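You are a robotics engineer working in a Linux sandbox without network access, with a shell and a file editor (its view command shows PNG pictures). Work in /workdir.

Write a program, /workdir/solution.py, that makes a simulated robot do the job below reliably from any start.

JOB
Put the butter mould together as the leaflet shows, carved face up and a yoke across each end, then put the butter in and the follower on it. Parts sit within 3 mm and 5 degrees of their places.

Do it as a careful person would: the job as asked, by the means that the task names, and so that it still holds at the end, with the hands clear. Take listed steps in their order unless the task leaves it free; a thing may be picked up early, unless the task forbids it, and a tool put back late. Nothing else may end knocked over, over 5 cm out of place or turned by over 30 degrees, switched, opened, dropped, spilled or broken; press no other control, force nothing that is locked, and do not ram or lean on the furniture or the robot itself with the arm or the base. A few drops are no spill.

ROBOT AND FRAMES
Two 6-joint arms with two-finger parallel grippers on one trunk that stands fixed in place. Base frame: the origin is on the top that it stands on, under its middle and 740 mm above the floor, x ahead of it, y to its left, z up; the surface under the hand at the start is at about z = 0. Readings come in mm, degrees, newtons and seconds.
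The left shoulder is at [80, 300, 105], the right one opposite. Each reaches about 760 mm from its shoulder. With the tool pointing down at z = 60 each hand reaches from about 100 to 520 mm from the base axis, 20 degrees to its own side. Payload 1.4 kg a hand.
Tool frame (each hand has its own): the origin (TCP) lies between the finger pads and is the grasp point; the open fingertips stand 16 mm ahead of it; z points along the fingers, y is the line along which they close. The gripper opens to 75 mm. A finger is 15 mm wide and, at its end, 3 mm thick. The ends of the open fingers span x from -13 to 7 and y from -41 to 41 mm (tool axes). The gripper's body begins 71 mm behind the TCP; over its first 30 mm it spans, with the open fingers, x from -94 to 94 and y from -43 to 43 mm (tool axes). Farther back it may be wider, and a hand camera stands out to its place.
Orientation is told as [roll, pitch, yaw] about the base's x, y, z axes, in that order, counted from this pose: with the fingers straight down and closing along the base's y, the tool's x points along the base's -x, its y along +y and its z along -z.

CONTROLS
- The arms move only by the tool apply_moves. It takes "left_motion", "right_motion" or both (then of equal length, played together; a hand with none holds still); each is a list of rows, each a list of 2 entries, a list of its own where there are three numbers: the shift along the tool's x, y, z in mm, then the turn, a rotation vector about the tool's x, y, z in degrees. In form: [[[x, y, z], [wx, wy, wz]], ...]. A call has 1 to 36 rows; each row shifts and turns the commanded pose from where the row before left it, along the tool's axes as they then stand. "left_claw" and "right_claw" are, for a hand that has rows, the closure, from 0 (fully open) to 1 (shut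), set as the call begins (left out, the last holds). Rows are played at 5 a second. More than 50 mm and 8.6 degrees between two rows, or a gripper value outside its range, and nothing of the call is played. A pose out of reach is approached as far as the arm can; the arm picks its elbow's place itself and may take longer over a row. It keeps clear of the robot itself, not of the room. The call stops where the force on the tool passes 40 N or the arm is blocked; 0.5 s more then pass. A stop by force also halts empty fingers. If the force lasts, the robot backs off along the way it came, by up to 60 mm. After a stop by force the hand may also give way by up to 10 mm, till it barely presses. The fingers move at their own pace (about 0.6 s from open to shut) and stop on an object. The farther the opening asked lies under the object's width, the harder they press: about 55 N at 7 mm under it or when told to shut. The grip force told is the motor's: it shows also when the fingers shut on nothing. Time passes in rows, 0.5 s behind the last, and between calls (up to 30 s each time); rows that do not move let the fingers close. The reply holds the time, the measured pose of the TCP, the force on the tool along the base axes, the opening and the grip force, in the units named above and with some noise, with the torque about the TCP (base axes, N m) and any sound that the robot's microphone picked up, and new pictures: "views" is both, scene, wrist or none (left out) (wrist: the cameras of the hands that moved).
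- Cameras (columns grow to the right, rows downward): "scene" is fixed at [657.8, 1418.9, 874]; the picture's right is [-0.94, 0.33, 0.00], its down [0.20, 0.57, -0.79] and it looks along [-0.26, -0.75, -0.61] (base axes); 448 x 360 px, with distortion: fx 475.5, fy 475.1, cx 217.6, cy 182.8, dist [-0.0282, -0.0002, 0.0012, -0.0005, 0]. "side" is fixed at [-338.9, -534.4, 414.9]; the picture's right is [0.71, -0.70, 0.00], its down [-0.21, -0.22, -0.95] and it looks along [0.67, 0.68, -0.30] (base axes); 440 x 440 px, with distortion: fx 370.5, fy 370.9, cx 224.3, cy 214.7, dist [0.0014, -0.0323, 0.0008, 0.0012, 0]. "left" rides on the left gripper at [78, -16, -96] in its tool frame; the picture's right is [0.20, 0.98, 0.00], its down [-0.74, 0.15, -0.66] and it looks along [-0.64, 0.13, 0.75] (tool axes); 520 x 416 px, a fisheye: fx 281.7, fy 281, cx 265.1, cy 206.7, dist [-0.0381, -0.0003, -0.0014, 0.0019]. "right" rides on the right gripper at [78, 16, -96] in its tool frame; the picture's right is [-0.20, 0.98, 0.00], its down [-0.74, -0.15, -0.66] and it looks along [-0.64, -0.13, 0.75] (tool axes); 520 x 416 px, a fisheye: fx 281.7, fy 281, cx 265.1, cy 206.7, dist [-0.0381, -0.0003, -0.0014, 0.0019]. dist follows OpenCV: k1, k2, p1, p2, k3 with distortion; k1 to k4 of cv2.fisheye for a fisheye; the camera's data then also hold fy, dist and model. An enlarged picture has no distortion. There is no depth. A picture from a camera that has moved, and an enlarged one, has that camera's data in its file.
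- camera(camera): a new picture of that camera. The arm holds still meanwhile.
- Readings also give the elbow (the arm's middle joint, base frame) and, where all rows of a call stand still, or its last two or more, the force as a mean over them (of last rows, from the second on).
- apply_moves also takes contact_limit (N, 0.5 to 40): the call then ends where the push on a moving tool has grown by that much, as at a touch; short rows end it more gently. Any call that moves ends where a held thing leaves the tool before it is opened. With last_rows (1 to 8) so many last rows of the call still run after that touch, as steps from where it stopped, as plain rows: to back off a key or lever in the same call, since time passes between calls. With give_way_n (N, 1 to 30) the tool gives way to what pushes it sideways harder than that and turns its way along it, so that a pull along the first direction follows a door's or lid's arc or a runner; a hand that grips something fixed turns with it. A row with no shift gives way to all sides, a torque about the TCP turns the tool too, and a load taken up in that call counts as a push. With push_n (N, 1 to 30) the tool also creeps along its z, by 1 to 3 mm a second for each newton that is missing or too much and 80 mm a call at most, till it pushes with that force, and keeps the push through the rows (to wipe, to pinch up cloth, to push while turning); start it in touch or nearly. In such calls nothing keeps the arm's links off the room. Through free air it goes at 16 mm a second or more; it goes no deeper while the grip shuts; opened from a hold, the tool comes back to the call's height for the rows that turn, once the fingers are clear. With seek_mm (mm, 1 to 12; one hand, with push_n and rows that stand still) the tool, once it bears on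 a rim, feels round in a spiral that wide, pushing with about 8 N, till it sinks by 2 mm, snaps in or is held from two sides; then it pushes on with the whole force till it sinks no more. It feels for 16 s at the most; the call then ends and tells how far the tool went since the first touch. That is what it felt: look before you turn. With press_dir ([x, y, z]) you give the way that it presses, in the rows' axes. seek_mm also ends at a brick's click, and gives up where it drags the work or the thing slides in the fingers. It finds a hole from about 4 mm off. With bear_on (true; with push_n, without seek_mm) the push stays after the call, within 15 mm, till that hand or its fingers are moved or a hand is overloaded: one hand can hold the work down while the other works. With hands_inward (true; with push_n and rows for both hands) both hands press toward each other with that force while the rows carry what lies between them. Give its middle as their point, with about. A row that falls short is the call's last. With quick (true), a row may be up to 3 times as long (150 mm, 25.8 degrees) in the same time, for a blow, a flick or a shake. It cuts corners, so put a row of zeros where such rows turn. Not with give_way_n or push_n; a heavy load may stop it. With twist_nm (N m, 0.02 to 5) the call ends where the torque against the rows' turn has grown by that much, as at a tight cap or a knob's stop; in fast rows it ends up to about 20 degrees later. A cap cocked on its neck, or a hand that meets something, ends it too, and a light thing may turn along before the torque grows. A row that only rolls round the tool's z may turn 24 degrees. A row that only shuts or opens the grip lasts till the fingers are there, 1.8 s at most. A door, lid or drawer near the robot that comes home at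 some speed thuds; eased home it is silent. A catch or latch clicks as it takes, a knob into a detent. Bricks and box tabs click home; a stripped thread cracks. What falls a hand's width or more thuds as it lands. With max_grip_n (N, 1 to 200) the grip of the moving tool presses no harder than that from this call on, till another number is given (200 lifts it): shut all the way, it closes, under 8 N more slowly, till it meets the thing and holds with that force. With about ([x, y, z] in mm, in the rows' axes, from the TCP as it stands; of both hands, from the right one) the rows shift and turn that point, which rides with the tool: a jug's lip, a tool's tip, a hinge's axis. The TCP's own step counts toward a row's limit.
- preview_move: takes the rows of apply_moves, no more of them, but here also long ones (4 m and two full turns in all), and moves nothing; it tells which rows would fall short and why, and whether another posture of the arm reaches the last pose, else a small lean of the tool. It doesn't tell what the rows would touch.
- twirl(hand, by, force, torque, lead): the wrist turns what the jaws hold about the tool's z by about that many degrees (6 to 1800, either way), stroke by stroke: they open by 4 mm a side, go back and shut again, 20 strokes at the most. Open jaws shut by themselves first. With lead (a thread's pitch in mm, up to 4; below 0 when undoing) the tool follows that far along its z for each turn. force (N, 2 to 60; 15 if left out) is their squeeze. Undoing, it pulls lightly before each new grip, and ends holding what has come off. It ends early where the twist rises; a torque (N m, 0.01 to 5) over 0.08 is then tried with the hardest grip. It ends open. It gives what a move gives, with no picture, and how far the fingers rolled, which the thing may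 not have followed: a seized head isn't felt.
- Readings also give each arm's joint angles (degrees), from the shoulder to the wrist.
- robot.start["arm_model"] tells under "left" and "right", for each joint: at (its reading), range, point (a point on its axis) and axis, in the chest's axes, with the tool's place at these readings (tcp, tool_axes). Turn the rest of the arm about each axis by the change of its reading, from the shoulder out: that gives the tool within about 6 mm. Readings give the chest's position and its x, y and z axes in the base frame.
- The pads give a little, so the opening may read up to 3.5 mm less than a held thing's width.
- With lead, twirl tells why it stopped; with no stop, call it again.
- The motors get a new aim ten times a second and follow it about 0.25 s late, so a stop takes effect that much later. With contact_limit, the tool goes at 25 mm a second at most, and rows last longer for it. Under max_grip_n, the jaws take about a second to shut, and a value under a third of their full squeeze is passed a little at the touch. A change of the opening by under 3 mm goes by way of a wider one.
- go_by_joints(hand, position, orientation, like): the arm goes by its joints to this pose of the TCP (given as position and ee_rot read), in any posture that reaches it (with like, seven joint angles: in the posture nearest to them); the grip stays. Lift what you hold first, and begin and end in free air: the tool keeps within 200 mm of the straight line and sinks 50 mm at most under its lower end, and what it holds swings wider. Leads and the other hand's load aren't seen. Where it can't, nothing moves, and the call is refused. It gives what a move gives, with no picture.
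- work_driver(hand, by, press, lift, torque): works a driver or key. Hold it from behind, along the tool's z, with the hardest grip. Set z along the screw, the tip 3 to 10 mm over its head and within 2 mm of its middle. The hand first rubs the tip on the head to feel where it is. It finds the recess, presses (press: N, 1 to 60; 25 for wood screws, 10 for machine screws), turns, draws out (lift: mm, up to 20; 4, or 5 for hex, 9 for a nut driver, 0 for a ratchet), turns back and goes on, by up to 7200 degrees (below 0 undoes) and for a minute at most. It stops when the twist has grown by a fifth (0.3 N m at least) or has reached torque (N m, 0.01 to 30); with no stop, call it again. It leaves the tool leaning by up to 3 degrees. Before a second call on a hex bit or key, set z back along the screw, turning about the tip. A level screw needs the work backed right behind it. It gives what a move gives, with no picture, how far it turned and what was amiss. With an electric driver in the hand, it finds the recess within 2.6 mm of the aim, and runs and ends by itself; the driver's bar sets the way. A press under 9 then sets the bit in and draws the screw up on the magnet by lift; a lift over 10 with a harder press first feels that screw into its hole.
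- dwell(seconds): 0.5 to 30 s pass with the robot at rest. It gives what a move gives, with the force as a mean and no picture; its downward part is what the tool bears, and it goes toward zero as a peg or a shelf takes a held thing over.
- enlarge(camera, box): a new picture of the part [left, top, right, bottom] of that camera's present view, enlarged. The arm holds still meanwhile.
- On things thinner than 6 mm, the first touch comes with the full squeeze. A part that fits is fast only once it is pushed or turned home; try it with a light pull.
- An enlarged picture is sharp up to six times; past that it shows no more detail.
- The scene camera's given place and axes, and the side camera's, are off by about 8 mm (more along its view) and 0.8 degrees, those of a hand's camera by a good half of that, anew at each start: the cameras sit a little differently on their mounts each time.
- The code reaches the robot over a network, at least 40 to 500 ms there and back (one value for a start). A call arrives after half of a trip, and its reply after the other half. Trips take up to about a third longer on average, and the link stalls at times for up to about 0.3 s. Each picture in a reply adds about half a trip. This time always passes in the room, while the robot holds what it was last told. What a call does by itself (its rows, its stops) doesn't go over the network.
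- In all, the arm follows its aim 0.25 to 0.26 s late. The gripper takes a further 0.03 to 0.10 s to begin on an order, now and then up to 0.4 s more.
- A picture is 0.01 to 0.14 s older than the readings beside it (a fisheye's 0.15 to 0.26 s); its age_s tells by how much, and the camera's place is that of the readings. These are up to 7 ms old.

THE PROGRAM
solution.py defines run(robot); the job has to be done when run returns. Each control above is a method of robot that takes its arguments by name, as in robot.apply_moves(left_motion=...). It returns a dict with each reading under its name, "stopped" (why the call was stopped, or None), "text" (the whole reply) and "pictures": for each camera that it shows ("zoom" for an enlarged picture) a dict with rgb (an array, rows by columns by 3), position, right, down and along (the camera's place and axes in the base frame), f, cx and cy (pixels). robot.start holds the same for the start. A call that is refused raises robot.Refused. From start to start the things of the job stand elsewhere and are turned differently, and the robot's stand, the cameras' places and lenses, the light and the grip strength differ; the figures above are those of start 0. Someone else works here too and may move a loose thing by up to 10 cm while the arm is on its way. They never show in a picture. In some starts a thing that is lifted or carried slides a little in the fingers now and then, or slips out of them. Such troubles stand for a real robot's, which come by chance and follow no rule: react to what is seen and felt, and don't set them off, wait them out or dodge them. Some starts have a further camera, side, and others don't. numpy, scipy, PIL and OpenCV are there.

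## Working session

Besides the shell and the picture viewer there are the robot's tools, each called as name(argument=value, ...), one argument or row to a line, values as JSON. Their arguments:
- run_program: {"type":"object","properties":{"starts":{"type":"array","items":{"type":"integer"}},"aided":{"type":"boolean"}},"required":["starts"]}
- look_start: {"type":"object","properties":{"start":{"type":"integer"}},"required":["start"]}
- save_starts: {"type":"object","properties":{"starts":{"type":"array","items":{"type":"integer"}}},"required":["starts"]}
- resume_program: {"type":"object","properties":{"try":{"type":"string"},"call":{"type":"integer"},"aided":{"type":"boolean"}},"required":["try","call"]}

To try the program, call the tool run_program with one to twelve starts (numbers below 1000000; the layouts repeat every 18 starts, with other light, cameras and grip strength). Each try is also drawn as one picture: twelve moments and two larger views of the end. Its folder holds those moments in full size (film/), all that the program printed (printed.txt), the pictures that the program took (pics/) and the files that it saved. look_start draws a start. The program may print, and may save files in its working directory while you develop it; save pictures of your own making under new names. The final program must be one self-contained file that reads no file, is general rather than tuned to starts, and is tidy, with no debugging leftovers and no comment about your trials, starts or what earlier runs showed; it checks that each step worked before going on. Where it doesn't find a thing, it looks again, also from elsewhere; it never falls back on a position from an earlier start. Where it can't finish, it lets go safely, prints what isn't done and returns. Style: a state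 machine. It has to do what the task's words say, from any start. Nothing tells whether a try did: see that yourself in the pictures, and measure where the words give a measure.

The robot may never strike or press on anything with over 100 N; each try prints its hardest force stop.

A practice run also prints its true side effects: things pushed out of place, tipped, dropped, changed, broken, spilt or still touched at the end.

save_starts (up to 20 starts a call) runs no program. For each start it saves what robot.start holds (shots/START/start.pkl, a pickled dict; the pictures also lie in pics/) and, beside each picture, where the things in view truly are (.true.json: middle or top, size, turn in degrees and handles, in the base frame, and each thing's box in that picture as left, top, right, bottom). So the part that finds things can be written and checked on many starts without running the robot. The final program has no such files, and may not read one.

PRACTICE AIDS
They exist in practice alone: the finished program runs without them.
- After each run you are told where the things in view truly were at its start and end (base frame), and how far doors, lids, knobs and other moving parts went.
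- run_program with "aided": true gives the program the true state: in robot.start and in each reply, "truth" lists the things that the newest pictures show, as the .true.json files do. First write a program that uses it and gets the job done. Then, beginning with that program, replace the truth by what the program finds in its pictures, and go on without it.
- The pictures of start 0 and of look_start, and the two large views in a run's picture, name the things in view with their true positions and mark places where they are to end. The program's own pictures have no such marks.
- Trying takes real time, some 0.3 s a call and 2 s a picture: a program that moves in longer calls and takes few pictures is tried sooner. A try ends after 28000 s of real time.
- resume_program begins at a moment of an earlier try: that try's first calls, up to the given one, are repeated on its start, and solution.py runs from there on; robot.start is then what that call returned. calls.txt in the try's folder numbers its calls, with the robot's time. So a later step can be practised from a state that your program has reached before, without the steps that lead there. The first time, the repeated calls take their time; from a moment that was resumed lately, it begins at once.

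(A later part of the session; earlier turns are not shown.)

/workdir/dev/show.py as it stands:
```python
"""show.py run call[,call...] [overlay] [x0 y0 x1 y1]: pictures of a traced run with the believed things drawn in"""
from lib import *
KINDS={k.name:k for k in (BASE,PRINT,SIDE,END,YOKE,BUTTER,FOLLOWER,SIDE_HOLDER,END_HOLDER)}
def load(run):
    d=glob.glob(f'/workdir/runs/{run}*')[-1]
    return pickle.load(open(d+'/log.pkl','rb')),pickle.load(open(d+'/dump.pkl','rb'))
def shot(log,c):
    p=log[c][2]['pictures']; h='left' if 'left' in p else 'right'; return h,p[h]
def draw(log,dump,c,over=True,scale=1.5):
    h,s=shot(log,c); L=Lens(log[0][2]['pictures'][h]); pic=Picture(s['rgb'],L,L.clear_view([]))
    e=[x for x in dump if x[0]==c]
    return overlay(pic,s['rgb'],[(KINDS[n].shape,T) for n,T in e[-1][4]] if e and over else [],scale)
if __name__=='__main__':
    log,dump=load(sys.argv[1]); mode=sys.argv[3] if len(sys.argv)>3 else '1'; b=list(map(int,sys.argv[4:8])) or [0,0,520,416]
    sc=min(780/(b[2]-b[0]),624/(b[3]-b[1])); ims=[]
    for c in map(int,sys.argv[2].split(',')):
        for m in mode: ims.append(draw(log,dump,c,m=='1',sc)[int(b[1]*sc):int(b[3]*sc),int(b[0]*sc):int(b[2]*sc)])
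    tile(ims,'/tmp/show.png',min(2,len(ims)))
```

run_program(
  starts=[300,301,302,303,304,305,306,307],
)

```text
start 300: the program ran to its end; ended at 722 s after 393 calls; force stops 1, the hardest at 42 N; side effects: none; picture: runs/016_start300/film.png
truly, at the start (base frame, mm): mould base middle [392.0, 58.0, 11.0], turned -4.0 degrees; carved print block middle [274.0, 210.0, 10.0], turned -106.0 degrees; side board middle [467.0, 291.0, 42.0], turned -63.0 degrees; end board middle [209.0, -152.0, 44.0], turned -82.0 degrees; dark yoke middle [412.0, -206.0, 16.0], turned -11.0 degrees; side board middle [410.0, 262.0, 42.0], turned 117.0 degrees; end board middle [200.0, -92.0, 44.0], turned -82.0 degrees; dark yoke middle [453.0, -86.0, 16.0], turned -162.0 degrees; block of cold butter middle [349.0, -211.0, 18.0], turned -97.0 degrees; follower with a knob middle [200.0, 371.0, 21.0], turned -7.0 degrees; side board holder middle [439.0, 276.0, 11.0], turned -63.0 degrees; marble slab middle [315.0, -345.0, 5.0], turned -90.0 degrees; end board holder middle [204.0, -122.0, 11.0], turned -82.0 degrees; leaflet middle [670.0, 29.0, 133.0], turned -87.0 degrees; chives jar middle [733.0, -535.0, 55.0], turned -102.0 degrees
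truly, at the end (base frame, mm): mould base middle [397.0, -7.0, 11.0], turned 0.0 degrees; carved print block middle [396.0, -8.0, 25.0], turned 0.0 degrees; side board middle [396.0, 24.0, 45.0], turned 0.0 degrees; end board middle [342.0, -8.0, 58.0], turned 1.0 degrees; dark yoke middle [471.0, -7.0, 72.0], turned 1.0 degrees; side board middle [397.0, -39.0, 45.0], turned -180.0 degrees; end board middle [452.0, -7.0, 58.0], turned -179.0 degrees; dark yoke middle [323.0, -8.0, 72.0], turned -179.0 degrees; block of cold butter middle [395.0, -9.0, 52.0], turned -180.0 degrees; follower with a knob middle [398.0, -8.0, 91.0], turned 1.0 degrees; marble slab middle [315.0, -345.0, 5.0], turned -90.0 degrees; side board holder middle [439.0, 277.0, 11.0], turned -64.0 degrees
insert: the yoke did not go in
insert: the butter did not go in
inspect: the butter does not sit in its place
drag: the left arm was stopped: stopped in row 26 (left hand): the force on the tool passed its limit at 42 N (the readings are from after the stop); the commanded pose is now the measured one
choose: there is no way to take the butter to its place
The mould is together, with the butter and the follower in it.
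real 1278 s cpu 81 s calls 394 pics 84

start 301: the program ran to its end; ended at 1095 s after 557 calls; force stops 0; side effects: none; picture: runs/016_start301/film.png
truly, at the start (base frame, mm): mould base middle [267.0, 140.0, 11.0], turned -163.0 degrees; carved print block middle [70.0, 527.0, 10.0], turned 78.0 degrees; side board middle [473.0, 413.0, 42.0], turned -112.0 degrees; end board middle [246.0, -76.0, 44.0], turned -82.0 degrees; dark yoke middle [499.0, -113.0, 16.0], turned -59.0 degrees; side board middle [414.0, 437.0, 42.0], turned 68.0 degrees; end board middle [238.0, -16.0, 44.0], turned -82.0 degrees; dark yoke middle [489.0, 61.0, 16.0], turned -147.0 degrees; block of cold butter middle [452.0, -219.0, 18.0], turned -70.0 degrees; follower with a knob middle [168.0, 410.0, 21.0], turned -80.0 degrees; marble slab middle [315.0, -195.0, 5.0], turned -90.0 degrees; side board holder middle [444.0, 425.0, 11.0], turned -112.0 degrees; leaflet middle [671.0, 168.0, 133.0], turned -87.0 degrees; end board holder middle [242.0, -46.0, 11.0], turned -82.0 degrees; chives jar middle [733.0, -385.0, 55.0], turned -102.0 degrees; dairy salt jar middle [745.0, -485.0, 55.0], turned -82.0 degrees
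truly, at the end (base frame, mm): mould base middle [265.0, 140.0, 11.0], turned -164.0 degrees; carved print block middle [265.0, 139.0, 25.0], turned 16.0 degrees; side board middle [273.0, 110.0, 45.0], turned -164.0 degrees; end board middle [317.0, 155.0, 58.0], turned -164.0 degrees; dark yoke middle [193.0, 119.0, 72.0], turned -164.0 degrees; side board middle [256.0, 170.0, 45.0], turned 16.0 degrees; end board middle [211.0, 125.0, 58.0], turned -164.0 degrees; dark yoke middle [335.0, 160.0, 72.0], turned -164.0 degrees; block of cold butter middle [264.0, 139.0, 52.0], turned 16.0 degrees; follower with a knob middle [263.0, 140.0, 91.0], turned -164.0 degrees; side board holder middle [444.0, 425.0, 11.0], turned -112.0 degrees
carry: the yoke is not in the hand as it should be
carry: the yoke is not in the hand as it should be
carry: the yoke is not in the hand as it should be
carry: the yoke is not in the hand as it should be
carry: the yoke is not in the hand as it should be
inspect: the yoke does not sit in its place
grip: the fingers did not close on the yoke
grip: the fingers did not close on the yoke
grip: the fingers did not close on the yoke
inspect: the butter does not sit in its place
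choose: there is no way to take the butter to its place
choose: there is no way to take the butter to its place
choose: there is no way to take the butter to its place
choose: there is no way to take the butter to its place
choose: there is no way to take the butter to its place
The mould is together, with the butter and the follower in it.
real 1769 s cpu 258 s calls 558 pics 128

start 302: the program ran to its end; ended at 613 s after 289 calls; force stops 0; side effects: none; picture: runs/016_start302/film.png
truly, at the start (base frame, mm): mould base middle [302.0, 39.0, 11.0], turned -89.0 degrees; carved print block middle [216.0, 217.0, 10.0], turned 28.0 degrees; side board middle [384.0, 266.0, 42.0], turned -98.0 degrees; end board middle [300.0, -193.0, 44.0], turned -75.0 degrees; dark yoke middle [395.0, -26.0, 16.0], turned 3.0 degrees; side board middle [321.0, 275.0, 42.0], turned 82.0 degrees; end board middle [284.0, -135.0, 44.0], turned -75.0 degrees; dark yoke middle [453.0, -139.0, 16.0], turned 160.0 degrees; block of cold butter middle [367.0, -374.0, 25.0], turned -96.0 degrees; follower with a knob middle [233.0, 426.0, 21.0], turned -161.0 degrees; side board holder middle [353.0, 271.0, 11.0], turned -98.0 degrees; marble slab middle [304.0, -315.0, 5.0], turned -124.0 degrees; end board holder middle [292.0, -164.0, 11.0], turned -75.0 degrees; leaflet middle [676.0, -24.0, 133.0], turned -81.0 degrees; chives jar middle [733.0, -485.0, 55.0], turned -102.0 degrees
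truly, at the end (base frame, mm): mould base middle [300.0, 41.0, 11.0], turned -89.0 degrees; carved print block middle [300.0, 42.0, 25.0], turned -89.0 degrees; side board middle [268.0, 41.0, 45.0], turned 91.0 degrees; end board middle [300.0, -13.0, 58.0], turned -89.0 degrees; dark yoke middle [299.0, 116.0, 72.0], turned 91.0 degrees; side board middle [331.0, 42.0, 45.0], turned -89.0 degrees; end board middle [299.0, 97.0, 58.0], turned -89.0 degrees; dark yoke middle [301.0, -32.0, 72.0], turned 91.0 degrees; block of cold butter middle [299.0, 40.0, 52.0], turned 90.0 degrees; follower with a knob middle [298.0, 41.0, 91.0], turned 91.0 degrees; marble slab middle [304.0, -315.0, 5.0], turned -124.0 degrees; side board holder middle [353.0, 271.0, 11.0], turned -98.0 degrees
insert: the end board did not go in
inspect: the butter does not sit in its place
The mould is together, with the butter and the follower in it.
real 1109 s cpu 69 s calls 290 pics 72

start 303: the program ran to its end; ended at 551 s after 289 calls; force stops 0; side effects: none; picture: runs/016_start303/film.png
truly, at the start (base frame, mm): mould base middle [342.0, -37.0, 11.0], turned -92.0 degrees; carved print block middle [474.0, 70.0, 10.0], turned -97.0 degrees; side board middle [403.0, 240.0, 42.0], turned -87.0 degrees; end board middle [257.0, -261.0, 44.0], turned -107.0 degrees; dark yoke middle [427.0, -229.0, 16.0], turned 67.0 degrees; side board middle [339.0, 237.0, 42.0], turned 93.0 degrees; end board middle [275.0, -203.0, 44.0], turned -107.0 degrees; dark yoke middle [219.0, -77.0, 16.0], turned 7.0 degrees; block of cold butter middle [175.0, -388.0, 24.0], turned 126.0 degrees; follower with a knob middle [141.0, 85.0, 21.0], turned 89.0 degrees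; side board holder middle [371.0, 238.0, 11.0], turned -87.0 degrees; end board holder middle [266.0, -232.0, 11.0], turned -107.0 degrees; marble slab middle [258.0, -433.0, 5.0], turned -109.0 degrees; leaflet middle [673.0, 8.0, 133.0], turned -92.0 degrees; chives jar middle [733.0, -585.0, 55.0], turned -102.0 degrees
truly, at the end (base frame, mm): mould base middle [340.0, -37.0, 11.0], turned -92.0 degrees; carved print block middle [340.0, -37.0, 25.0], turned -92.0 degrees; side board middle [371.0, -38.0, 45.0], turned -92.0 degrees; end board middle [338.0, -92.0, 58.0], turned -92.0 degrees; dark yoke middle [337.0, -111.0, 72.0], turned 88.0 degrees; side board middle [308.0, -36.0, 45.0], turned 88.0 degrees; end board middle [342.0, 18.0, 58.0], turned -92.0 degrees; dark yoke middle [342.0, 37.0, 72.0], turned 88.0 degrees; block of cold butter middle [341.0, -36.0, 52.0], turned -92.0 degrees; follower with a knob middle [338.0, -37.0, 91.0], turned 88.0 degrees; marble slab middle [258.0, -433.0, 5.0], turned -109.0 degrees; end board holder middle [266.0, -231.0, 11.0], turned -107.0 degrees; side board holder middle [371.0, 238.0, 11.0], turned -88.0 degrees
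The mould is together, with the butter and the follower in it.
real 1009 s cpu 53 s calls 290 pics 69

start 304: the program ran to its end; ended at 497 s after 275 calls; force stops 0; side effects: none; picture: runs/016_start304/film.png
truly, at the start (base frame, mm): mould base middle [315.0, 50.0, 11.0], turned -90.0 degrees; carved print block middle [149.0, 86.0, 10.0], turned -124.0 degrees; side board middle [412.0, 297.0, 42.0], turned -87.0 degrees; end board middle [206.0, -110.0, 44.0], turned -82.0 degrees; dark yoke middle [438.0, -2.0, 16.0], turned -12.0 degrees; side board middle [348.0, 293.0, 42.0], turned 93.0 degrees; end board middle [197.0, -50.0, 44.0], turned -82.0 degrees; dark yoke middle [461.0, 169.0, 16.0], turned 98.0 degrees; block of cold butter middle [396.0, -290.0, 25.0], turned 136.0 degrees; follower with a knob middle [221.0, 459.0, 21.0], turned 35.0 degrees; side board holder middle [380.0, 295.0, 11.0], turned -87.0 degrees; marble slab middle [439.0, -249.0, 5.0], turned -116.0 degrees; end board holder middle [202.0, -80.0, 11.0], turned -82.0 degrees; leaflet middle [673.0, 59.0, 133.0], turned -99.0 degrees; chives jar middle [733.0, -485.0, 55.0], turned -102.0 degrees
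truly, at the end (base frame, mm): mould base middle [317.0, 52.0, 11.0], turned -90.0 degrees; carved print block middle [317.0, 52.0, 25.0], turned -90.0 degrees; side board middle [347.0, 52.0, 45.0], turned -90.0 degrees; end board middle [316.0, -3.0, 58.0], turned -90.0 degrees; dark yoke middle [317.0, -22.0, 72.0], turned -90.0 degrees; side board middle [286.0, 52.0, 45.0], turned 90.0 degrees; end board middle [316.0, 106.0, 58.0], turned -90.0 degrees; dark yoke middle [317.0, 125.0, 72.0], turned 90.0 degrees; block of cold butter middle [315.0, 50.0, 52.0], turned -90.0 degrees; follower with a knob middle [316.0, 52.0, 91.0], turned -90.0 degrees; side board holder middle [380.0, 295.0, 11.0], turned -87.0 degrees
The mould is together, with the butter and the follower in it.
real 932 s cpu 53 s calls 276 pics 65

start 305: the program ran to its end; ended at 532 s after 267 calls; force stops 0; side effects: none; picture: runs/016_start305/film.png
truly, at the start (base frame, mm): mould base middle [324.0, 180.0, 11.0], turned -161.0 degrees; carved print block middle [165.0, 417.0, 10.0], turned 153.0 degrees; side board middle [400.0, 423.0, 42.0], turned -92.0 degrees; end board middle [263.0, -43.0, 44.0], turned -64.0 degrees; dark yoke middle [463.0, -134.0, 16.0], turned -8.0 degrees; side board middle [336.0, 425.0, 42.0], turned 88.0 degrees; end board middle [237.0, 11.0, 44.0], turned -64.0 degrees; dark yoke middle [389.0, 40.0, 16.0], turned 111.0 degrees; block of cold butter middle [147.0, -103.0, 18.0], turned -75.0 degrees; follower with a knob middle [220.0, 556.0, 21.0], turned 99.0 degrees; marble slab middle [315.0, -195.0, 5.0], turned -90.0 degrees; side board holder middle [368.0, 424.0, 11.0], turned -92.0 degrees; end board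 holder middle [250.0, -16.0, 11.0], turned -64.0 degrees; chives jar middle [733.0, -385.0, 55.0], turned -102.0 degrees; dairy salt jar middle [745.0, -485.0, 55.0], turned -82.0 degrees; leaflet middle [647.0, 78.0, 133.0], turned -79.0 degrees
truly, at the end (base frame, mm): mould base middle [324.0, 182.0, 11.0], turned -161.0 degrees; carved print block middle [324.0, 182.0, 25.0], turned -161.0 degrees; side board middle [333.0, 152.0, 45.0], turned -161.0 degrees; end board middle [376.0, 199.0, 58.0], turned -161.0 degrees; dark yoke middle [253.0, 157.0, 72.0], turned 19.0 degrees; side board middle [313.0, 211.0, 45.0], turned 19.0 degrees; end board middle [271.0, 164.0, 58.0], turned -161.0 degrees; dark yoke middle [393.0, 205.0, 72.0], turned 19.0 degrees; block of cold butter middle [322.0, 180.0, 52.0], turned 19.0 degrees; follower with a knob middle [323.0, 182.0, 91.0], turned 19.0 degrees; side board holder middle [368.0, 424.0, 11.0], turned -92.0 degrees; marble slab middle [315.0, -195.0, 5.0], turned -90.0 degrees
The mould is together, with the butter and the follower in it.
real 909 s cpu 50 s calls 268 pics 66

start 306: the program ran to its end; ended at 428 s after 180 calls; force stops 15, the hardest at 51 N; side effects: none; picture: runs/016_start306/film.png
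truly, at the start (base frame, mm): mould base middle [360.0, 342.0, 11.0], turned 41.0 degrees; carved print block middle [60.0, 544.0, 10.0], turned -54.0 degrees; side board middle [429.0, 602.0, 42.0], turned -77.0 degrees; end board middle [195.0, 97.0, 44.0], turned -78.0 degrees; dark yoke middle [472.0, 84.0, 16.0], turned 28.0 degrees; side board middle [367.0, 588.0, 42.0], turned 103.0 degrees; end board middle [182.0, 156.0, 44.0], turned -78.0 degrees; dark yoke middle [371.0, 162.0, 16.0], turned 62.0 degrees; block of cold butter middle [154.0, -6.0, 18.0], turned -11.0 degrees; follower with a knob middle [350.0, 807.0, 21.0], turned 77.0 degrees; leaflet middle [670.0, 227.0, 133.0], turned -84.0 degrees; end board holder middle [189.0, 126.0, 11.0], turned -78.0 degrees; side board holder middle [398.0, 595.0, 11.0], turned -77.0 degrees; marble slab middle [315.0, 5.0, 5.0], turned -90.0 degrees; dairy salt jar middle [745.0, -285.0, 55.0], turned -82.0 degrees; chives jar middle [733.0, -185.0, 55.0], turned -102.0 degrees
truly, at the end (base frame, mm): mould base middle [393.0, 315.0, 11.0], turned 46.0 degrees; carved print block middle [394.0, 315.0, 25.0], turned -134.0 degrees; side board middle [416.0, 294.0, 45.0], turned -134.0 degrees; end board middle [295.0, 399.0, 36.0], turned 29.0 degrees; dark yoke middle [472.0, 84.0, 16.0], turned 28.0 degrees; side board middle [372.0, 337.0, 45.0], turned 46.0 degrees; end board middle [183.0, 155.0, 44.0], turned -78.0 degrees; dark yoke middle [371.0, 162.0, 16.0], turned 62.0 degrees; block of cold butter middle [154.0, -6.0, 18.0], turned -11.0 degrees; follower with a knob middle [350.0, 807.0, 21.0], turned 77.0 degrees; side board holder middle [410.0, 610.0, 11.0], turned -76.0 degrees
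; the commanded pose is now the measured one
set_down: the left arm was stopped: stopped in row 5 (left hand): the force on the tool passed its limit at 48 N (the readings are from after the stop); the commanded pose is now the measured one
set_down: the left arm was stopped: stopped in row 5 (left hand): the force on the tool passed its limit at 44 N (the readings are from after the stop); the commanded pose is now the measured one
set_down: the left arm was stopped: stopped in row 5 (left hand): the force on the tool passed its limit at 46 N (the readings are from after the stop); the commanded pose is now the measured one
set_down: the left arm was stopped: stopped in row 4 (left hand): the force on the tool passed its limit at 49 N (the readings are from after the stop); the commanded pose is now the measured one
set_down: the left arm was stopped: stopped in row 5 (left hand): the force on the tool passed its limit at 51 N (the readings are from after the stop); the commanded pose is now the measured one
set_down: the left arm was stopped: stopped in row 5 (left hand): the force on the tool passed its limit at 48 N (the readings are from after the stop); the commanded pose is now the measured one
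set_down: the left arm was stopped: stopped in row 5 (left hand): the force on the tool passed its limit at 47 N (the readings are from after the stop); the commanded pose is now the measured one
set_down: the left arm was stopped: stopped in row 5 (left hand): the force on the tool passed its limit at 45 N (the readings are from after the stop); the commanded pose is now the measured one
set_down: the left arm was stopped: stopped in row 6 (left hand): the force on the tool passed its limit at 46 N (the readings are from after the stop); the commanded pose is now the measured one
set_down: the left arm was stopped: stopped in row 5 (left hand): the force on the tool passed its limit at 49 N (the readings are from after the stop); the commanded pose is now the measured one
set_down: the left arm was stopped: stopped in row 5 (left hand): the force on the tool passed its limit at 46 N (the readings are from after the stop); the commanded pose is now the measured one
set_down: the left arm was stopped: stopped in row 3 (left hand): the force on the tool passed its limit at 50 N (the readings are from after the stop); the commanded pose is now the measured one
Not in place: end board, end board, follower, butter, yoke, yoke
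real 944 s cpu 67 s calls 181 pics 57

start 307: the program ran to its end; ended at 583 s after 417 calls; force stops 0; side effects: none; picture: runs/016_start307/film.png
truly, at the start (base frame, mm): mould base middle [401.0, 169.0, 11.0], turned -40.0 degrees; carved print block middle [250.0, 466.0, 10.0], turned 16.0 degrees; side board middle [486.0, 426.0, 42.0], turned -68.0 degrees; end board middle [291.0, -55.0, 44.0], turned -130.0 degrees; dark yoke middle [422.0, -204.0, 16.0], turned -157.0 degrees; side board middle [427.0, 402.0, 42.0], turned 112.0 degrees; end board middle [329.0, -9.0, 44.0], turned -130.0 degrees; dark yoke middle [445.0, -62.0, 16.0], turned 105.0 degrees; block of cold butter middle [143.0, -172.0, 18.0], turned 20.0 degrees; follower with a knob middle [187.0, 242.0, 21.0], turned 6.0 degrees; side board holder middle [456.0, 414.0, 11.0], turned -68.0 degrees; marble slab middle [315.0, -195.0, 5.0], turned -90.0 degrees; end board holder middle [310.0, -32.0, 11.0], turned -130.0 degrees; leaflet middle [688.0, 138.0, 133.0], turned -86.0 degrees; chives jar middle [733.0, -385.0, 55.0], turned -102.0 degrees; dairy salt jar middle [745.0, -485.0, 55.0], turned -82.0 degrees
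truly, at the end (base frame, mm): mould base middle [401.0, 167.0, 11.0], turned -40.0 degrees; carved print block middle [400.0, 167.0, 25.0], turned -40.0 degrees; side board middle [380.0, 143.0, 45.0], turned 141.0 degrees; end board middle [443.0, 132.0, 58.0], turned -40.0 degrees; dark yoke middle [455.0, 120.0, 77.0], turned -38.0 degrees; side board middle [420.0, 191.0, 45.0], turned -40.0 degrees; end board middle [358.0, 202.0, 58.0], turned -40.0 degrees; dark yoke middle [343.0, 214.0, 72.0], turned 140.0 degrees; block of cold butter middle [399.0, 169.0, 52.0], turned 140.0 degrees; follower with a knob middle [187.0, 242.0, 21.0], turned 6.0 degrees; side board holder middle [458.0, 414.0, 11.0], turned -68.0 degrees
inspect: the butter does not sit in its place
choose: there is no way to take the butter to its place
choose: there is no way to take the butter to its place
choose: there is no way to take the butter to its place
choose: there is no way to take the butter to its place
choose: there is no way to take the butter to its place
choose: there is no way to take the butter to its place
choose: there is no way to take the butter to its place
choose: there is no way to take the butter to its place
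choose: there is no way to take the butter to its place
choose: there is no way to take the butter to its place
choose: there is no way to take the butter to its place
choose: there is no way to take the butter to its place
choose: there is no way to take the butter to its place
Not in place: follower, butter
real 1026 s cpu 89 s calls 418 pics 74
```

```bash
cd /workdir; grep -h "sits" runs/016_start30[0-7]/trace.txt | sed 's/  */ /g' | awk '{k=$4; $1="";$2="";$3=""; print}' | sort | cut -c1-70 | column -c 220 | head -70
```

```text
bash: column: command not found
```

```bash
cd /workdir; grep -n "==\|!!\|plan\|STOP\|SOUND" runs/016_start306/trace.txt | sed -n '20,75p' | cut -c1-170
```

```text
53:[32 88s] plan side board left x 0 lean 21 seat 0 cost 0.9 [365.4 588.3   8. ]
54:[32 88s] == CALIBRATE side board
55:[32 88s] == APPROACH side board
56:[33 93s] == GRIP side board
61:[37 100s] == CARRY side board
64:[38 104s] == INSERT side board
85:[57 134s] == RELEASE side board
89:[60 138s] == INSPECT side board
93:[62 144s] == SEARCH 
94:[62 144s] == CHOOSE 
95:[62 144s] plan side board left x 0 lean 35 seat 1 cost 2.6 [427.5 602.4   7.9]
96:[62 144s] == CALIBRATE side board
97:[62 144s] == APPROACH side board
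98:[63 148s] == GRIP side board
103:[67 155s] == CARRY side board
106:[68 159s] == INSERT side board
126:[86 188s] == RELEASE side board
130:[89 192s] == INSPECT side board
134:[91 199s] == SEARCH 
135:[91 199s] == CHOOSE 
136:[99 199s] plan end board left x 0 lean 14 seat 1 cost 0.6 [194.   94.1   8.2]
137:[99 199s] == CALIBRATE end board
138:[99 199s] == APPROACH end board
139:[100 206s] == GRIP end board
144:[104 213s] == CARRY end board
147:[105 217s] == INSERT end board
172:[128 253s] == RELEASE end board
176:[131 257s] == INSPECT end board
185:[136 276s] == SEARCH 
186:[136 276s] == CHOOSE 
189:[136 276s] plan end board left x 0 lean 14 seat 1 cost 0.7 [323.3 306.4  26.6]
190:[136 276s] == CALIBRATE end board
191:[136 276s] == APPROACH end board
192:[137 281s] == GRIP end board
197:[142 293s] == CARRY end board
202:[143 295s] !! Setback the end board is not in the hand as it should be
203:[143 295s] == RECOVER end board
205:[144 300s] == CARRY end board
206:[144 300s] == SET_DOWN end board
208:[146 308s]   STOPPED stopped in row 7 (left hand): the force on the tool passed its limit at 46 N (the readings are from after the stop); the commanded pose is now th
209:[146 308s] !! Setback the left arm was stopped: stopped in row 7 (left hand): the force on the tool passed its limit at 46 N (the readings are from after the stop); t
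210:[146 308s] == RECOVER end board
211:[146 308s] == CARRY end board
212:[146 308s] == SET_DOWN end board
217:[148 316s]   STOPPED stopped in row 3 (left hand): the force on the tool passed its limit at 47 N (the readings are from after the stop); the commanded pose is now th
218:[148 316s] !! Setback the left arm was stopped: stopped in row 3 (left hand): the force on the tool passed its limit at 47 N (the readings are from after the stop); t
219:[148 316s] == RECOVER end board
220:[148 316s] == CARRY end board
221:[148 316s] == SET_DOWN end board
224:[150 327s]   STOPPED stopped in row 6 (left hand): the force on the tool passed its limit at 46 N (the readings are from after the stop); the commanded pose is now th
225:[150 327s] !! Setback the left arm was stopped: stopped in row 6 (left hand): the force on the tool passed its limit at 46 N (the readings are from after the stop); t
226:[150 327s] == RECOVER end board
227:[150 327s] == CARRY end board
228:[150 327s] == SET_DOWN end board
230:[152 333s]   STOPPED stopped in row 5 (left hand): the force on the tool passed its limit at 48 N (the readings are from after the stop); the commanded pose is now th
231:[152 333s] !! Setback the left arm was stopped: stopped in row 5 (left hand): the force on the tool passed its limit at 48 N (the readings are from after the stop); t
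```

```bash
cd /workdir; sed -n '139,216p' runs/016_start306/trace.txt | sed 's/  */ /g' | cut -c1-150; cd dev; timeout 100 python3 show.py 016_start306 105,106,132,133 1
```

```text
[100 206s] == GRIP end board
[101 208s] track end board True s0.6 q0.86 [-0.7 0.4 -0.1 0. -0.2 -0.1]
[102 210s] glide err [ 2.4 1.2 -1.5] [ 0.3 -0.2 0.3] w 36.0
[103 212s] grip (0, 200) w 9.4 N 55.1
[104 213s] glide err [ 2.5 -0.9 0.3] [-0.3 -0.6 0.1] w 9.4
[104 213s] == CARRY end board
[105 217s] track base True s1.1 q0.83 [-0. -1.3 -0.6 -0.2 0.3 -0.3]
[105 217s] track end board True s1.2 q0.77 [ 0.9 -0.4 -0.2 -0.9 0.1 0.2] q0.80 [ 1.7 -0.3 1.1 -1. 0.4 0.3]
[105 217s] == INSERT end board
[106 219s] track base True s0.8 q0.83 [ 0.5 0.3 -0.2 -0.1 -0. -0.1]
[106 219s] track end board True s0.6 q0.78 [ 0.4 0.1 -0.2 0.1 -0.1 -0. ] q0.79 [1.2 0.2 1.3 0. 0.3 0.1]
[107 223s] settle want [-2. -2.5 66. ] got [-3.4 -4.5 67.1] [10.4 5.4 0.8] F [-0.5 0.8 -0. ]
[108 225s] glide want [-2. -2.5 53.5] got [-1.6 -0.5 52.8] [10.1 5. 0. ] F [ 0.8 -0.9 1.1]
[109 226s] glide want [ 0.7 -4.3 53.5] got [-0.4 -1.5 52.3] [9.8 5.6 0.7] F [0.2 0.9 1. ]
[110 227s] glide want [ 1.7 -5. 53.5] got [ 0.3 -1.4 51.8] [9.5 5.6 0.5] F [-0.1 1.3 0.2]
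[111 228s] glide want [ 2.3 -5.8 53.5] got [ 0.9 -1.6 51.6] [9.3 5.5 0.4] F [ 0.3 1.8 -1.5]
[112 230s] glide want [ 2.3 -5.8 53.5] got [ 1. -1.4 53. ] [9.4 0.4 0.1] F [ 1.5 2. -1.3]
[113 230s] glide want [ 1.8 -6.7 53.5] got [ 2.1 -2.6 53.5] [ 9.2 -0.1 0.4] F [-0.2 2.3 1. ]
[114 232s] glide want [ 0.5 -1.9 53.5] got [ 3.6 -0.2 53.1] [ 9.9 -0.4 -0.2] F [-0.3 -1.6 0.1]
[115 233s] glide want [-2. -0.2 53.5] got [ 0.9 0. 52.3] [ 9.9 -0.4 -0.1] F [ 1.9 0.9 -1.3]
[116 234s] glide want [-2.3 1.3 53.5] got [-0.4 1.1 53.5] [10.2 -0.2 -0.2] F [-1. -1.8 0.3]
[117 235s] glide want [-1.5 2. 53.5] got [ 0.2 1.6 53.7] [10.4 -0.1 -0.1] F [-1.3 -2.3 0.4]
[118 237s] glide want [-1.5 2. 53.5] got [-1.2 1.1 52.4] [ 0.1 -0.1 0.1] F [ 0.6 1.7 -1.9]
[119 238s] glide want [-0.2 2.7 53.5] got [ 1. 1.7 52. ] [ 0.2 0.1 -0.3] F [-1.8 -1.4 1.5]
[120 239s] glide want [-0.2 1.7 51.5] got [ 1. 1.6 49.8] [-0.1 -0.1 -0.3] F [0.6 0.2 0.3]
[121 240s] glide want [-0.5 0. 41. ] got [ 0.5 1. 39.6] [-0.4 -0.3 -0.2] F [-0.9 0.1 0.2]
[122 242s] glide want [-0.5 -0.4 32.3] got [ 0.1 0.8 31.5] [-0.6 -0.2 -0.1] F [0.4 0.2 1. ]
[123 243s] glide want [-0.2 -0.2 23.6] got [ 0.6 1.2 22.6] [-0.6 -0.2 -0.2] F [-0.6 -0.5 1.3]
[124 244s] glide want [-0.3 -0.6 14.9] got [ 1.1 1.2 15.2] [-0.6 -0.2 -0.1] F [-0.8 0. 4.7]
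[125 245s] glide want [-0.6 -0.8 6.2] got [ 0.9 1.4 10.1] [-0.6 -0.1 -0.1] F [-0.1 -0.5 17.2]
[126 251s] glide want [ 1.2 -1.6 7.5] got [0.9 0.6 9.2] [-0.3 0.2 -0.5] F [-2.3 -0.2 3.6]
[127 252s] glide want [ 0. -0. 6.2] got [0.4 1.3 8.7] [-0.3 0.1 -0.7] F [-0.3 -0.6 9.1]
[128 253s] glide want [-0.1 -0.6 -2.5] got [1.7 2.3 2.1] [-0.3 0.2 0. ] F [ 0.5 1.9 24.9]
[128 253s] == RELEASE end board
[129 254s] glide want [1.7 2.3 2.1] got [-0.1 0.1 4.8] [0.3 0.8 0. ] F [ 0.4 1.6 18. ]
[130 255s] grip (24,) w 24.1 N 0.0
[131 257s] glide err [0.4 0. 0.7] [-0. -0.4 -0. ] w 24.1
[131 257s] == INSPECT end board
[132 258s] track end board True s1.5 q0.77 [ 1. 0.5 4.4 1. 0.7 -1.2] q0.74 [ 3.1 0.6 6.2 0.8 0.3 -1.1]
[133 262s] track end board True s2.6 q0.86 [-0.1 1.7 3.3 0.4 -0.1 -1.2]
[133 262s] sits end board [ 0.1 0.8 3.9 0.9 0. -1.5] False
[134 267s] track end board True s1.8 q0.76 [ 1. 0.6 1.9 -0.2 -0.8 0.2] q0.72 [-3.5 -1.5 2.9 -1. 2.9 4.7]
[134 267s] sits end board [ 1. 0.9 5.3 0.7 -0.1 -1.4] False
[135 272s] track end board True s1.9 q0.78 [ 2. -1.3 3.8 1. 1.2 -1.4] q0.77 [ 7. -1.4 3.7 1. -3.9 0.1]
[136 276s] track end board True s2.7 q0.75 [-1.3 1.8 2.4 -0.9 -1. 0.3] q0.52 [-1.7 -4.2 -2. 1.4 0.4 0.6]
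[136 276s] sits end board [ 1. -0.5 4.4 0.5 0.3 -1. ] False
[136 276s] == SEARCH 
[136 276s] == CHOOSE 
[136 276s] keep failed PicklingError("Can't pickle <class '<run_path>.Job'>: import of module '<run_path>' failed")
[136 276s] sits end board [ 1. -0.5 4.4 0.5 0.3 -1. ] False
[136 276s] plan end board left x 0 lean 14 seat 1 cost 0.7 [323.3 306.4 26.6]
[136 276s] == CALIBRATE end board
[136 276s] == APPROACH end board
[137 281s] == GRIP end board
[139 288s] settle err [ 0.3 -0.1 -0.2] [ 0. -0.2 0. ] w 36.0
[140 290s] glide err [-1.4 0. -1.5] [0.1 0.5 0. ] w 36.0
[141 291s] grip (0, 200) w 9.4 N 54.7
[142 293s] glide want [-1.6 -0.5 30.3] got [ 0.8 5.9 28.4] [-2.2 -0.1 -1.6] F [ 0.2 -0.3 -8.3]
[142 293s] == CARRY end board
[143 295s] track base False s0.0 q0.06 [ 0.1 -0.2 -0.1 -0.1 -0. -0.1] q0.31 [ -8.9 -17.3 2.5 0.3 -0.1 1.4]
[143 295s] track yoke True s30.4 q0.24 [ 0.4 -0.5 0.5 0.1 -0.1 -0.2] q0.69 [-13.6 -23.6 -1.8 0.1 0.1 9.1]
[143 295s] track yoke False s0.0 q0.08 [-0. 0.2 0.1 0. 0. 0. ] q0.16 [-2.7 -4.5 0.2 -0. 0. 8.5]
[143 295s] track end board False s0.0 q0.22 [ 0.3 -0.7 0.2 -0.2 0.3 0.8] q0.18 [ 1.8 -0.6 6.3 -1.5 10.7 0.2]
[143 295s] !! Setback the end board is not in the hand as it should be
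[143 295s] == RECOVER end board
[144 300s] glide want [ 3.7 16.4 86.5] got [ 3.9 16.6 86.3] [5.6 3.8 0.2] F [-0.1 -1.3 -7. ]
[144 300s] == CARRY end board
[144 300s] == SET_DOWN end board
[145 304s] track end board False s0.0 q0.27 [ 4.7 -2.5 1.9 -2.2 -2. 1.4] q0.28 [ 2.2 -2.3 5.7 -2.5 2.3 0.8]
[146 308s] STOPPED stopped in row 7 (left hand): the force on the tool passed its limit at 46 N (the readings are from after the stop); the commanded 
[146 308s] !! Setback the left arm was stopped: stopped in row 7 (left hand): the force on the tool passed its limit at 46 N (the readings are from af
[146 308s] == RECOVER end board
[146 308s] == CARRY end board
[146 308s] == SET_DOWN end board
[147 312s] track side board holder False s0.0 q0.40 [ 0.5 -0.7 -2.2 -0.8 -0.4 0.7] q0.47 [-7.8 5.3 -4.7 -0.8 0.7 6.4]
[147 312s] track yoke True s13.0 q0.27 [ 1.2 8.4 -1.9 -0.2 0.2 2.9] q0.71 [14.9 17.7 -5.3 0.3 0.3 -9.3]
[147 312s] track end board False s0.0 q0.24 [ 3.8 0.7 5.9 -2.7 6.5 -0.3] q0.29 [-2.3 0.2 -0.2 -1.2 -0.3 -3.1]
[147 312s] found yoke [366.8 162.6 -0.1] 152 tilt 0
```

View /tmp/show.png

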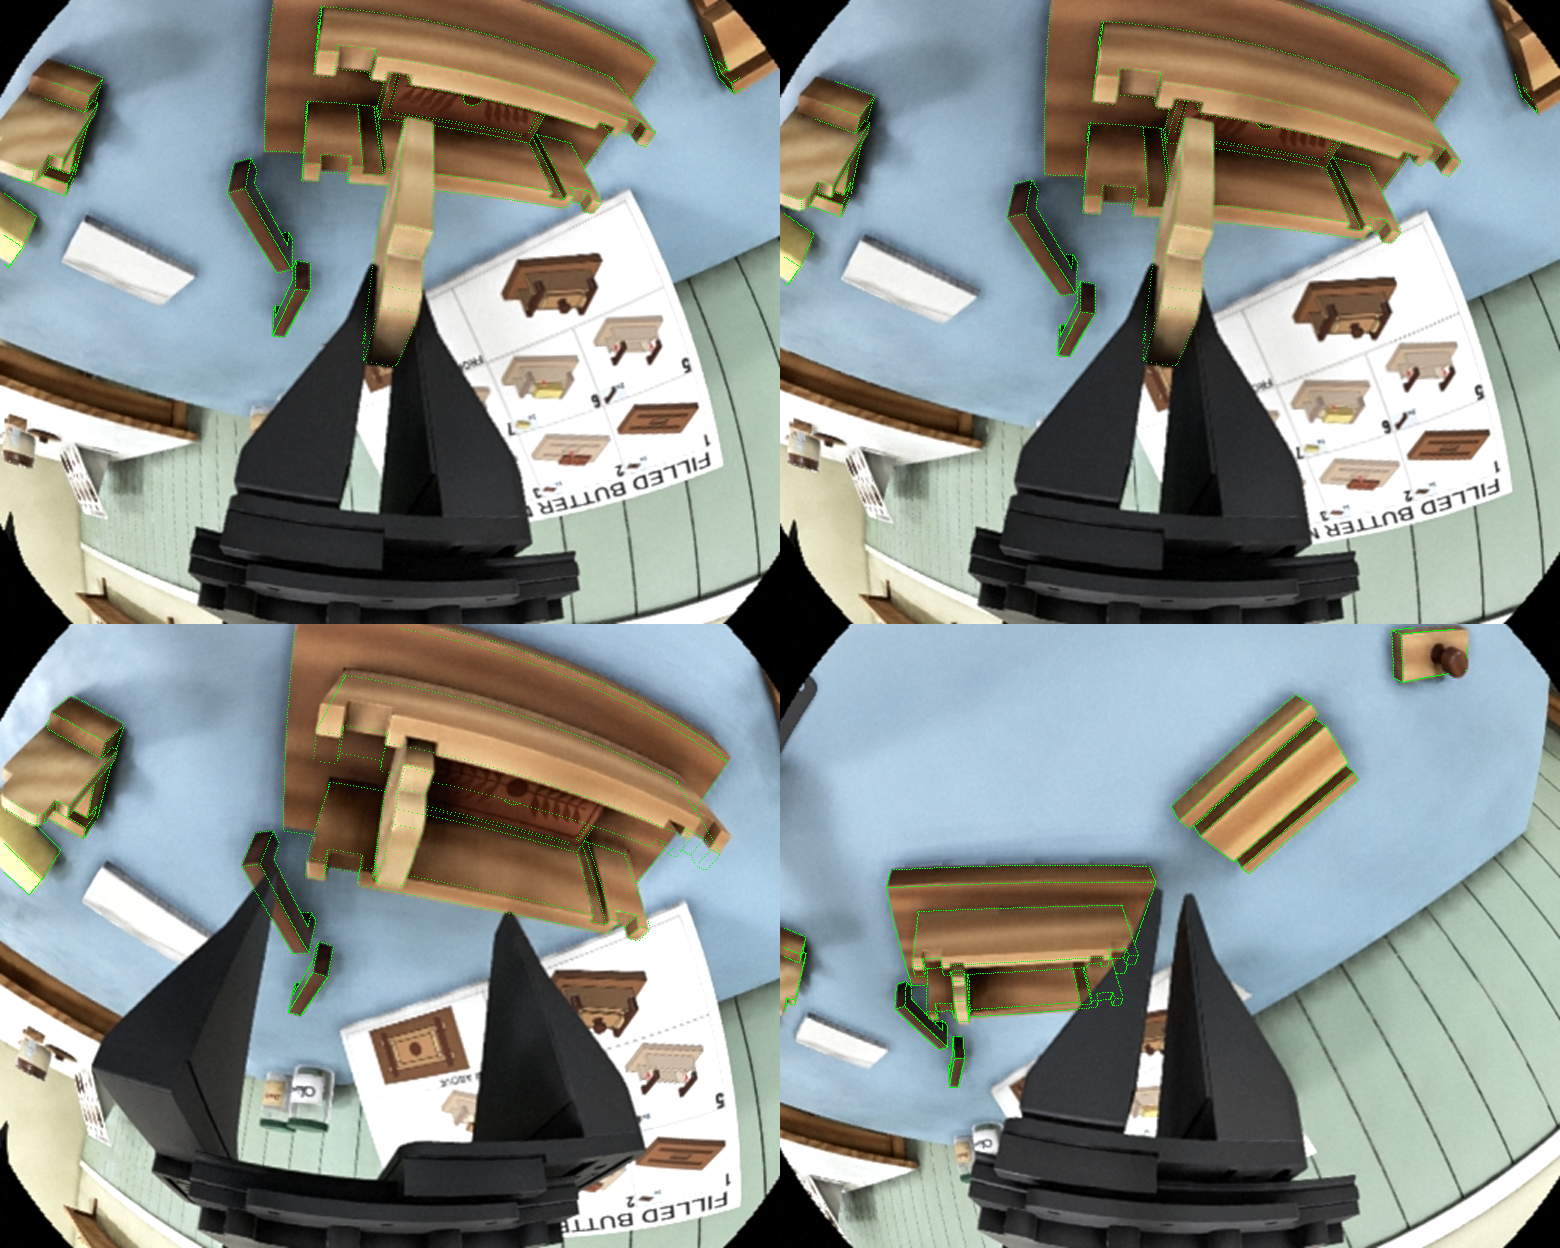

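```bash
cd /workdir/dev; timeout 100 python3 show.py 016_start306 132,134,135,139 0 150 0 450 240
```

```text
Traceback (most recent call last):
  File "/workdir/dev/show.py", line 17, in <module>
    for m in mode: ims.append(draw(log,dump,c,m=='1',sc)[int(b[1]*sc):int(b[3]*sc),int(b[0]*sc):int(b[2]*sc)])
                              ~~~~^^^^^^^^^^^^^^^^^^^^^^
  File "/workdir/dev/show.py", line 10, in draw
    h,s=shot(log,c); L=Lens(log[0][2]['pictures'][h]); pic=Picture(s['rgb'],L,L.clear_view([]))
        ~~~~^^^^^^^
  File "/workdir/dev/show.py", line 8, in shot
    p=log[c][2]['pictures']; h='left' if 'left' in p else 'right'; return h,p[h]
                                                                            ~^^^
KeyError: 'right'
```

View /tmp/show.png

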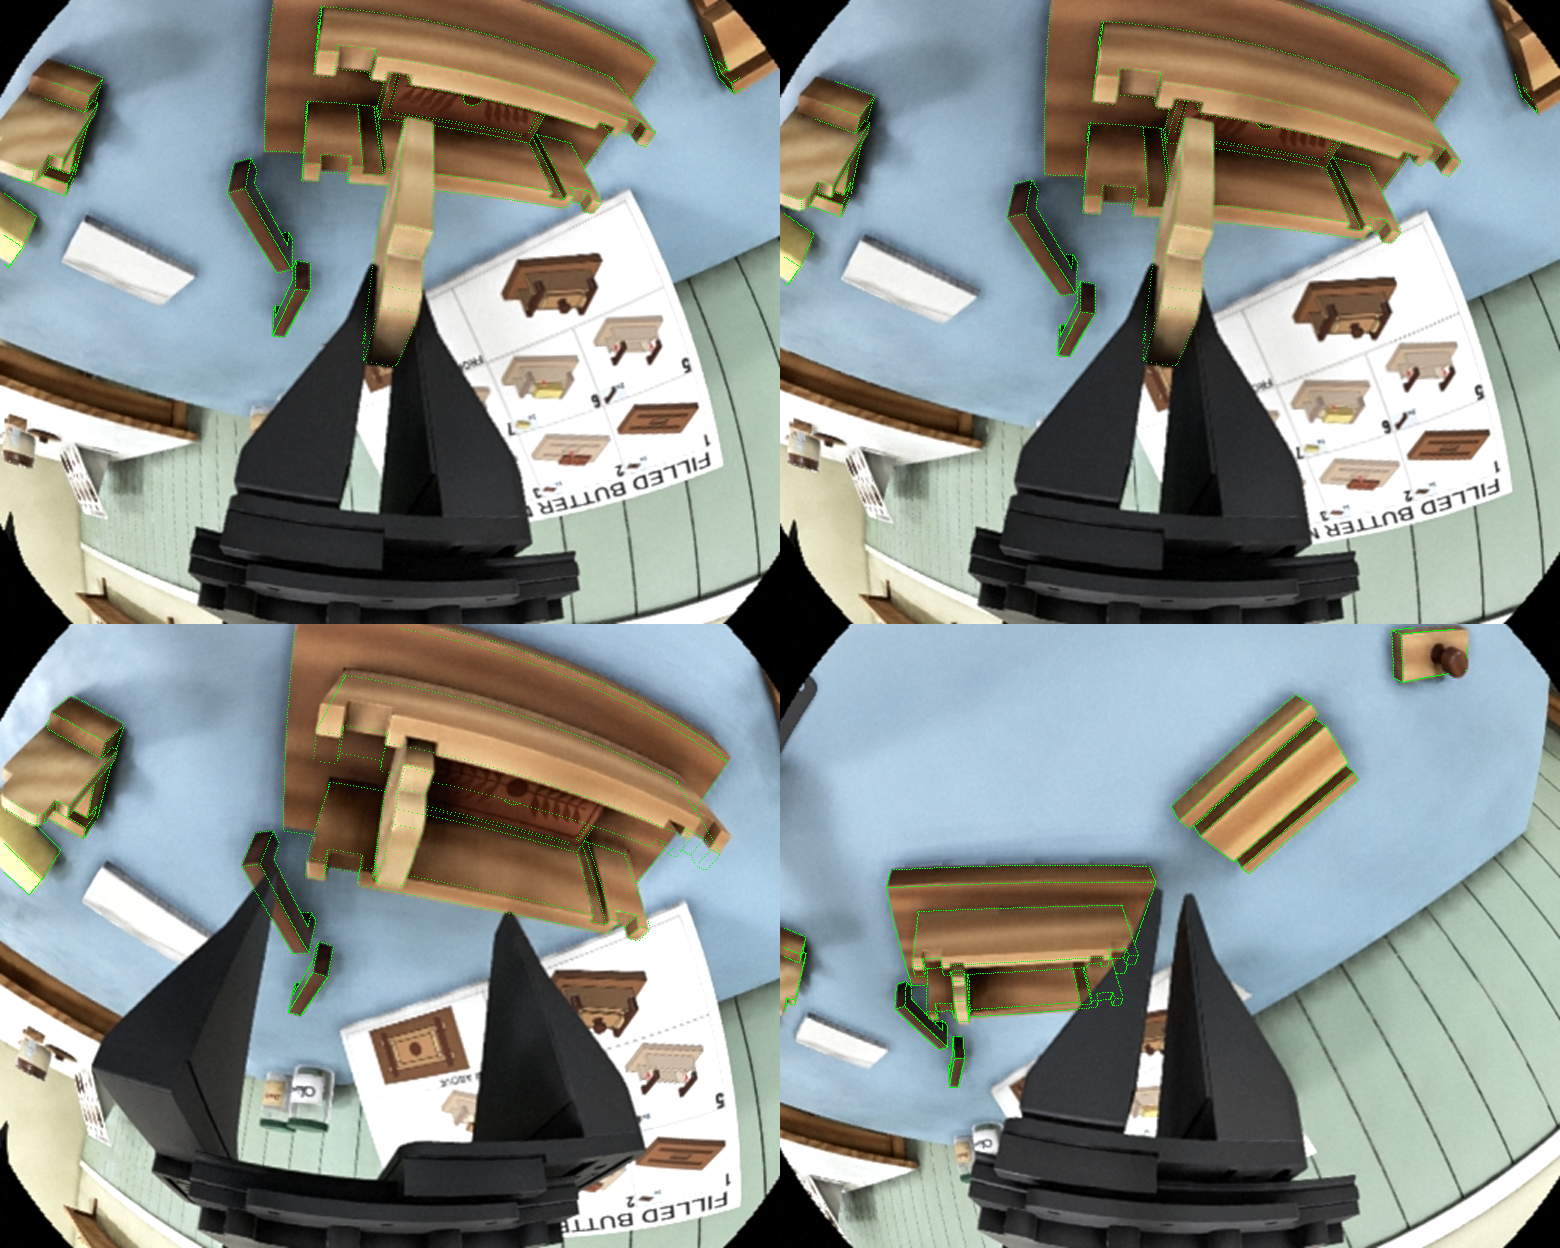

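```bash
cd /workdir/dev; timeout 100 python3 show.py 016_start306 132,138 0 170 0 400 184 && cp /tmp/show.png /tmp/a.png; timeout 100 python3 show.py 016_start306 134,135,136,143 0; python3 -c "
import cv2,numpy as np
a=cv2.imread('/tmp/a.png'); b=cv2.imread('/tmp/show.png'); b=cv2.resize(b,None,fx=.5,fy=.5,interpolation=cv2.INTER_AREA); W=np.zeros((a.shape[0]+b.shape[0],a.shape[1],3),np.uint8); W[:a.shape[0]]=a; W[a.shape[0]:,:b.shape[1]]=b; cv2.imwrite('/tmp/show.png',W)"
```

```text
(no output)
```

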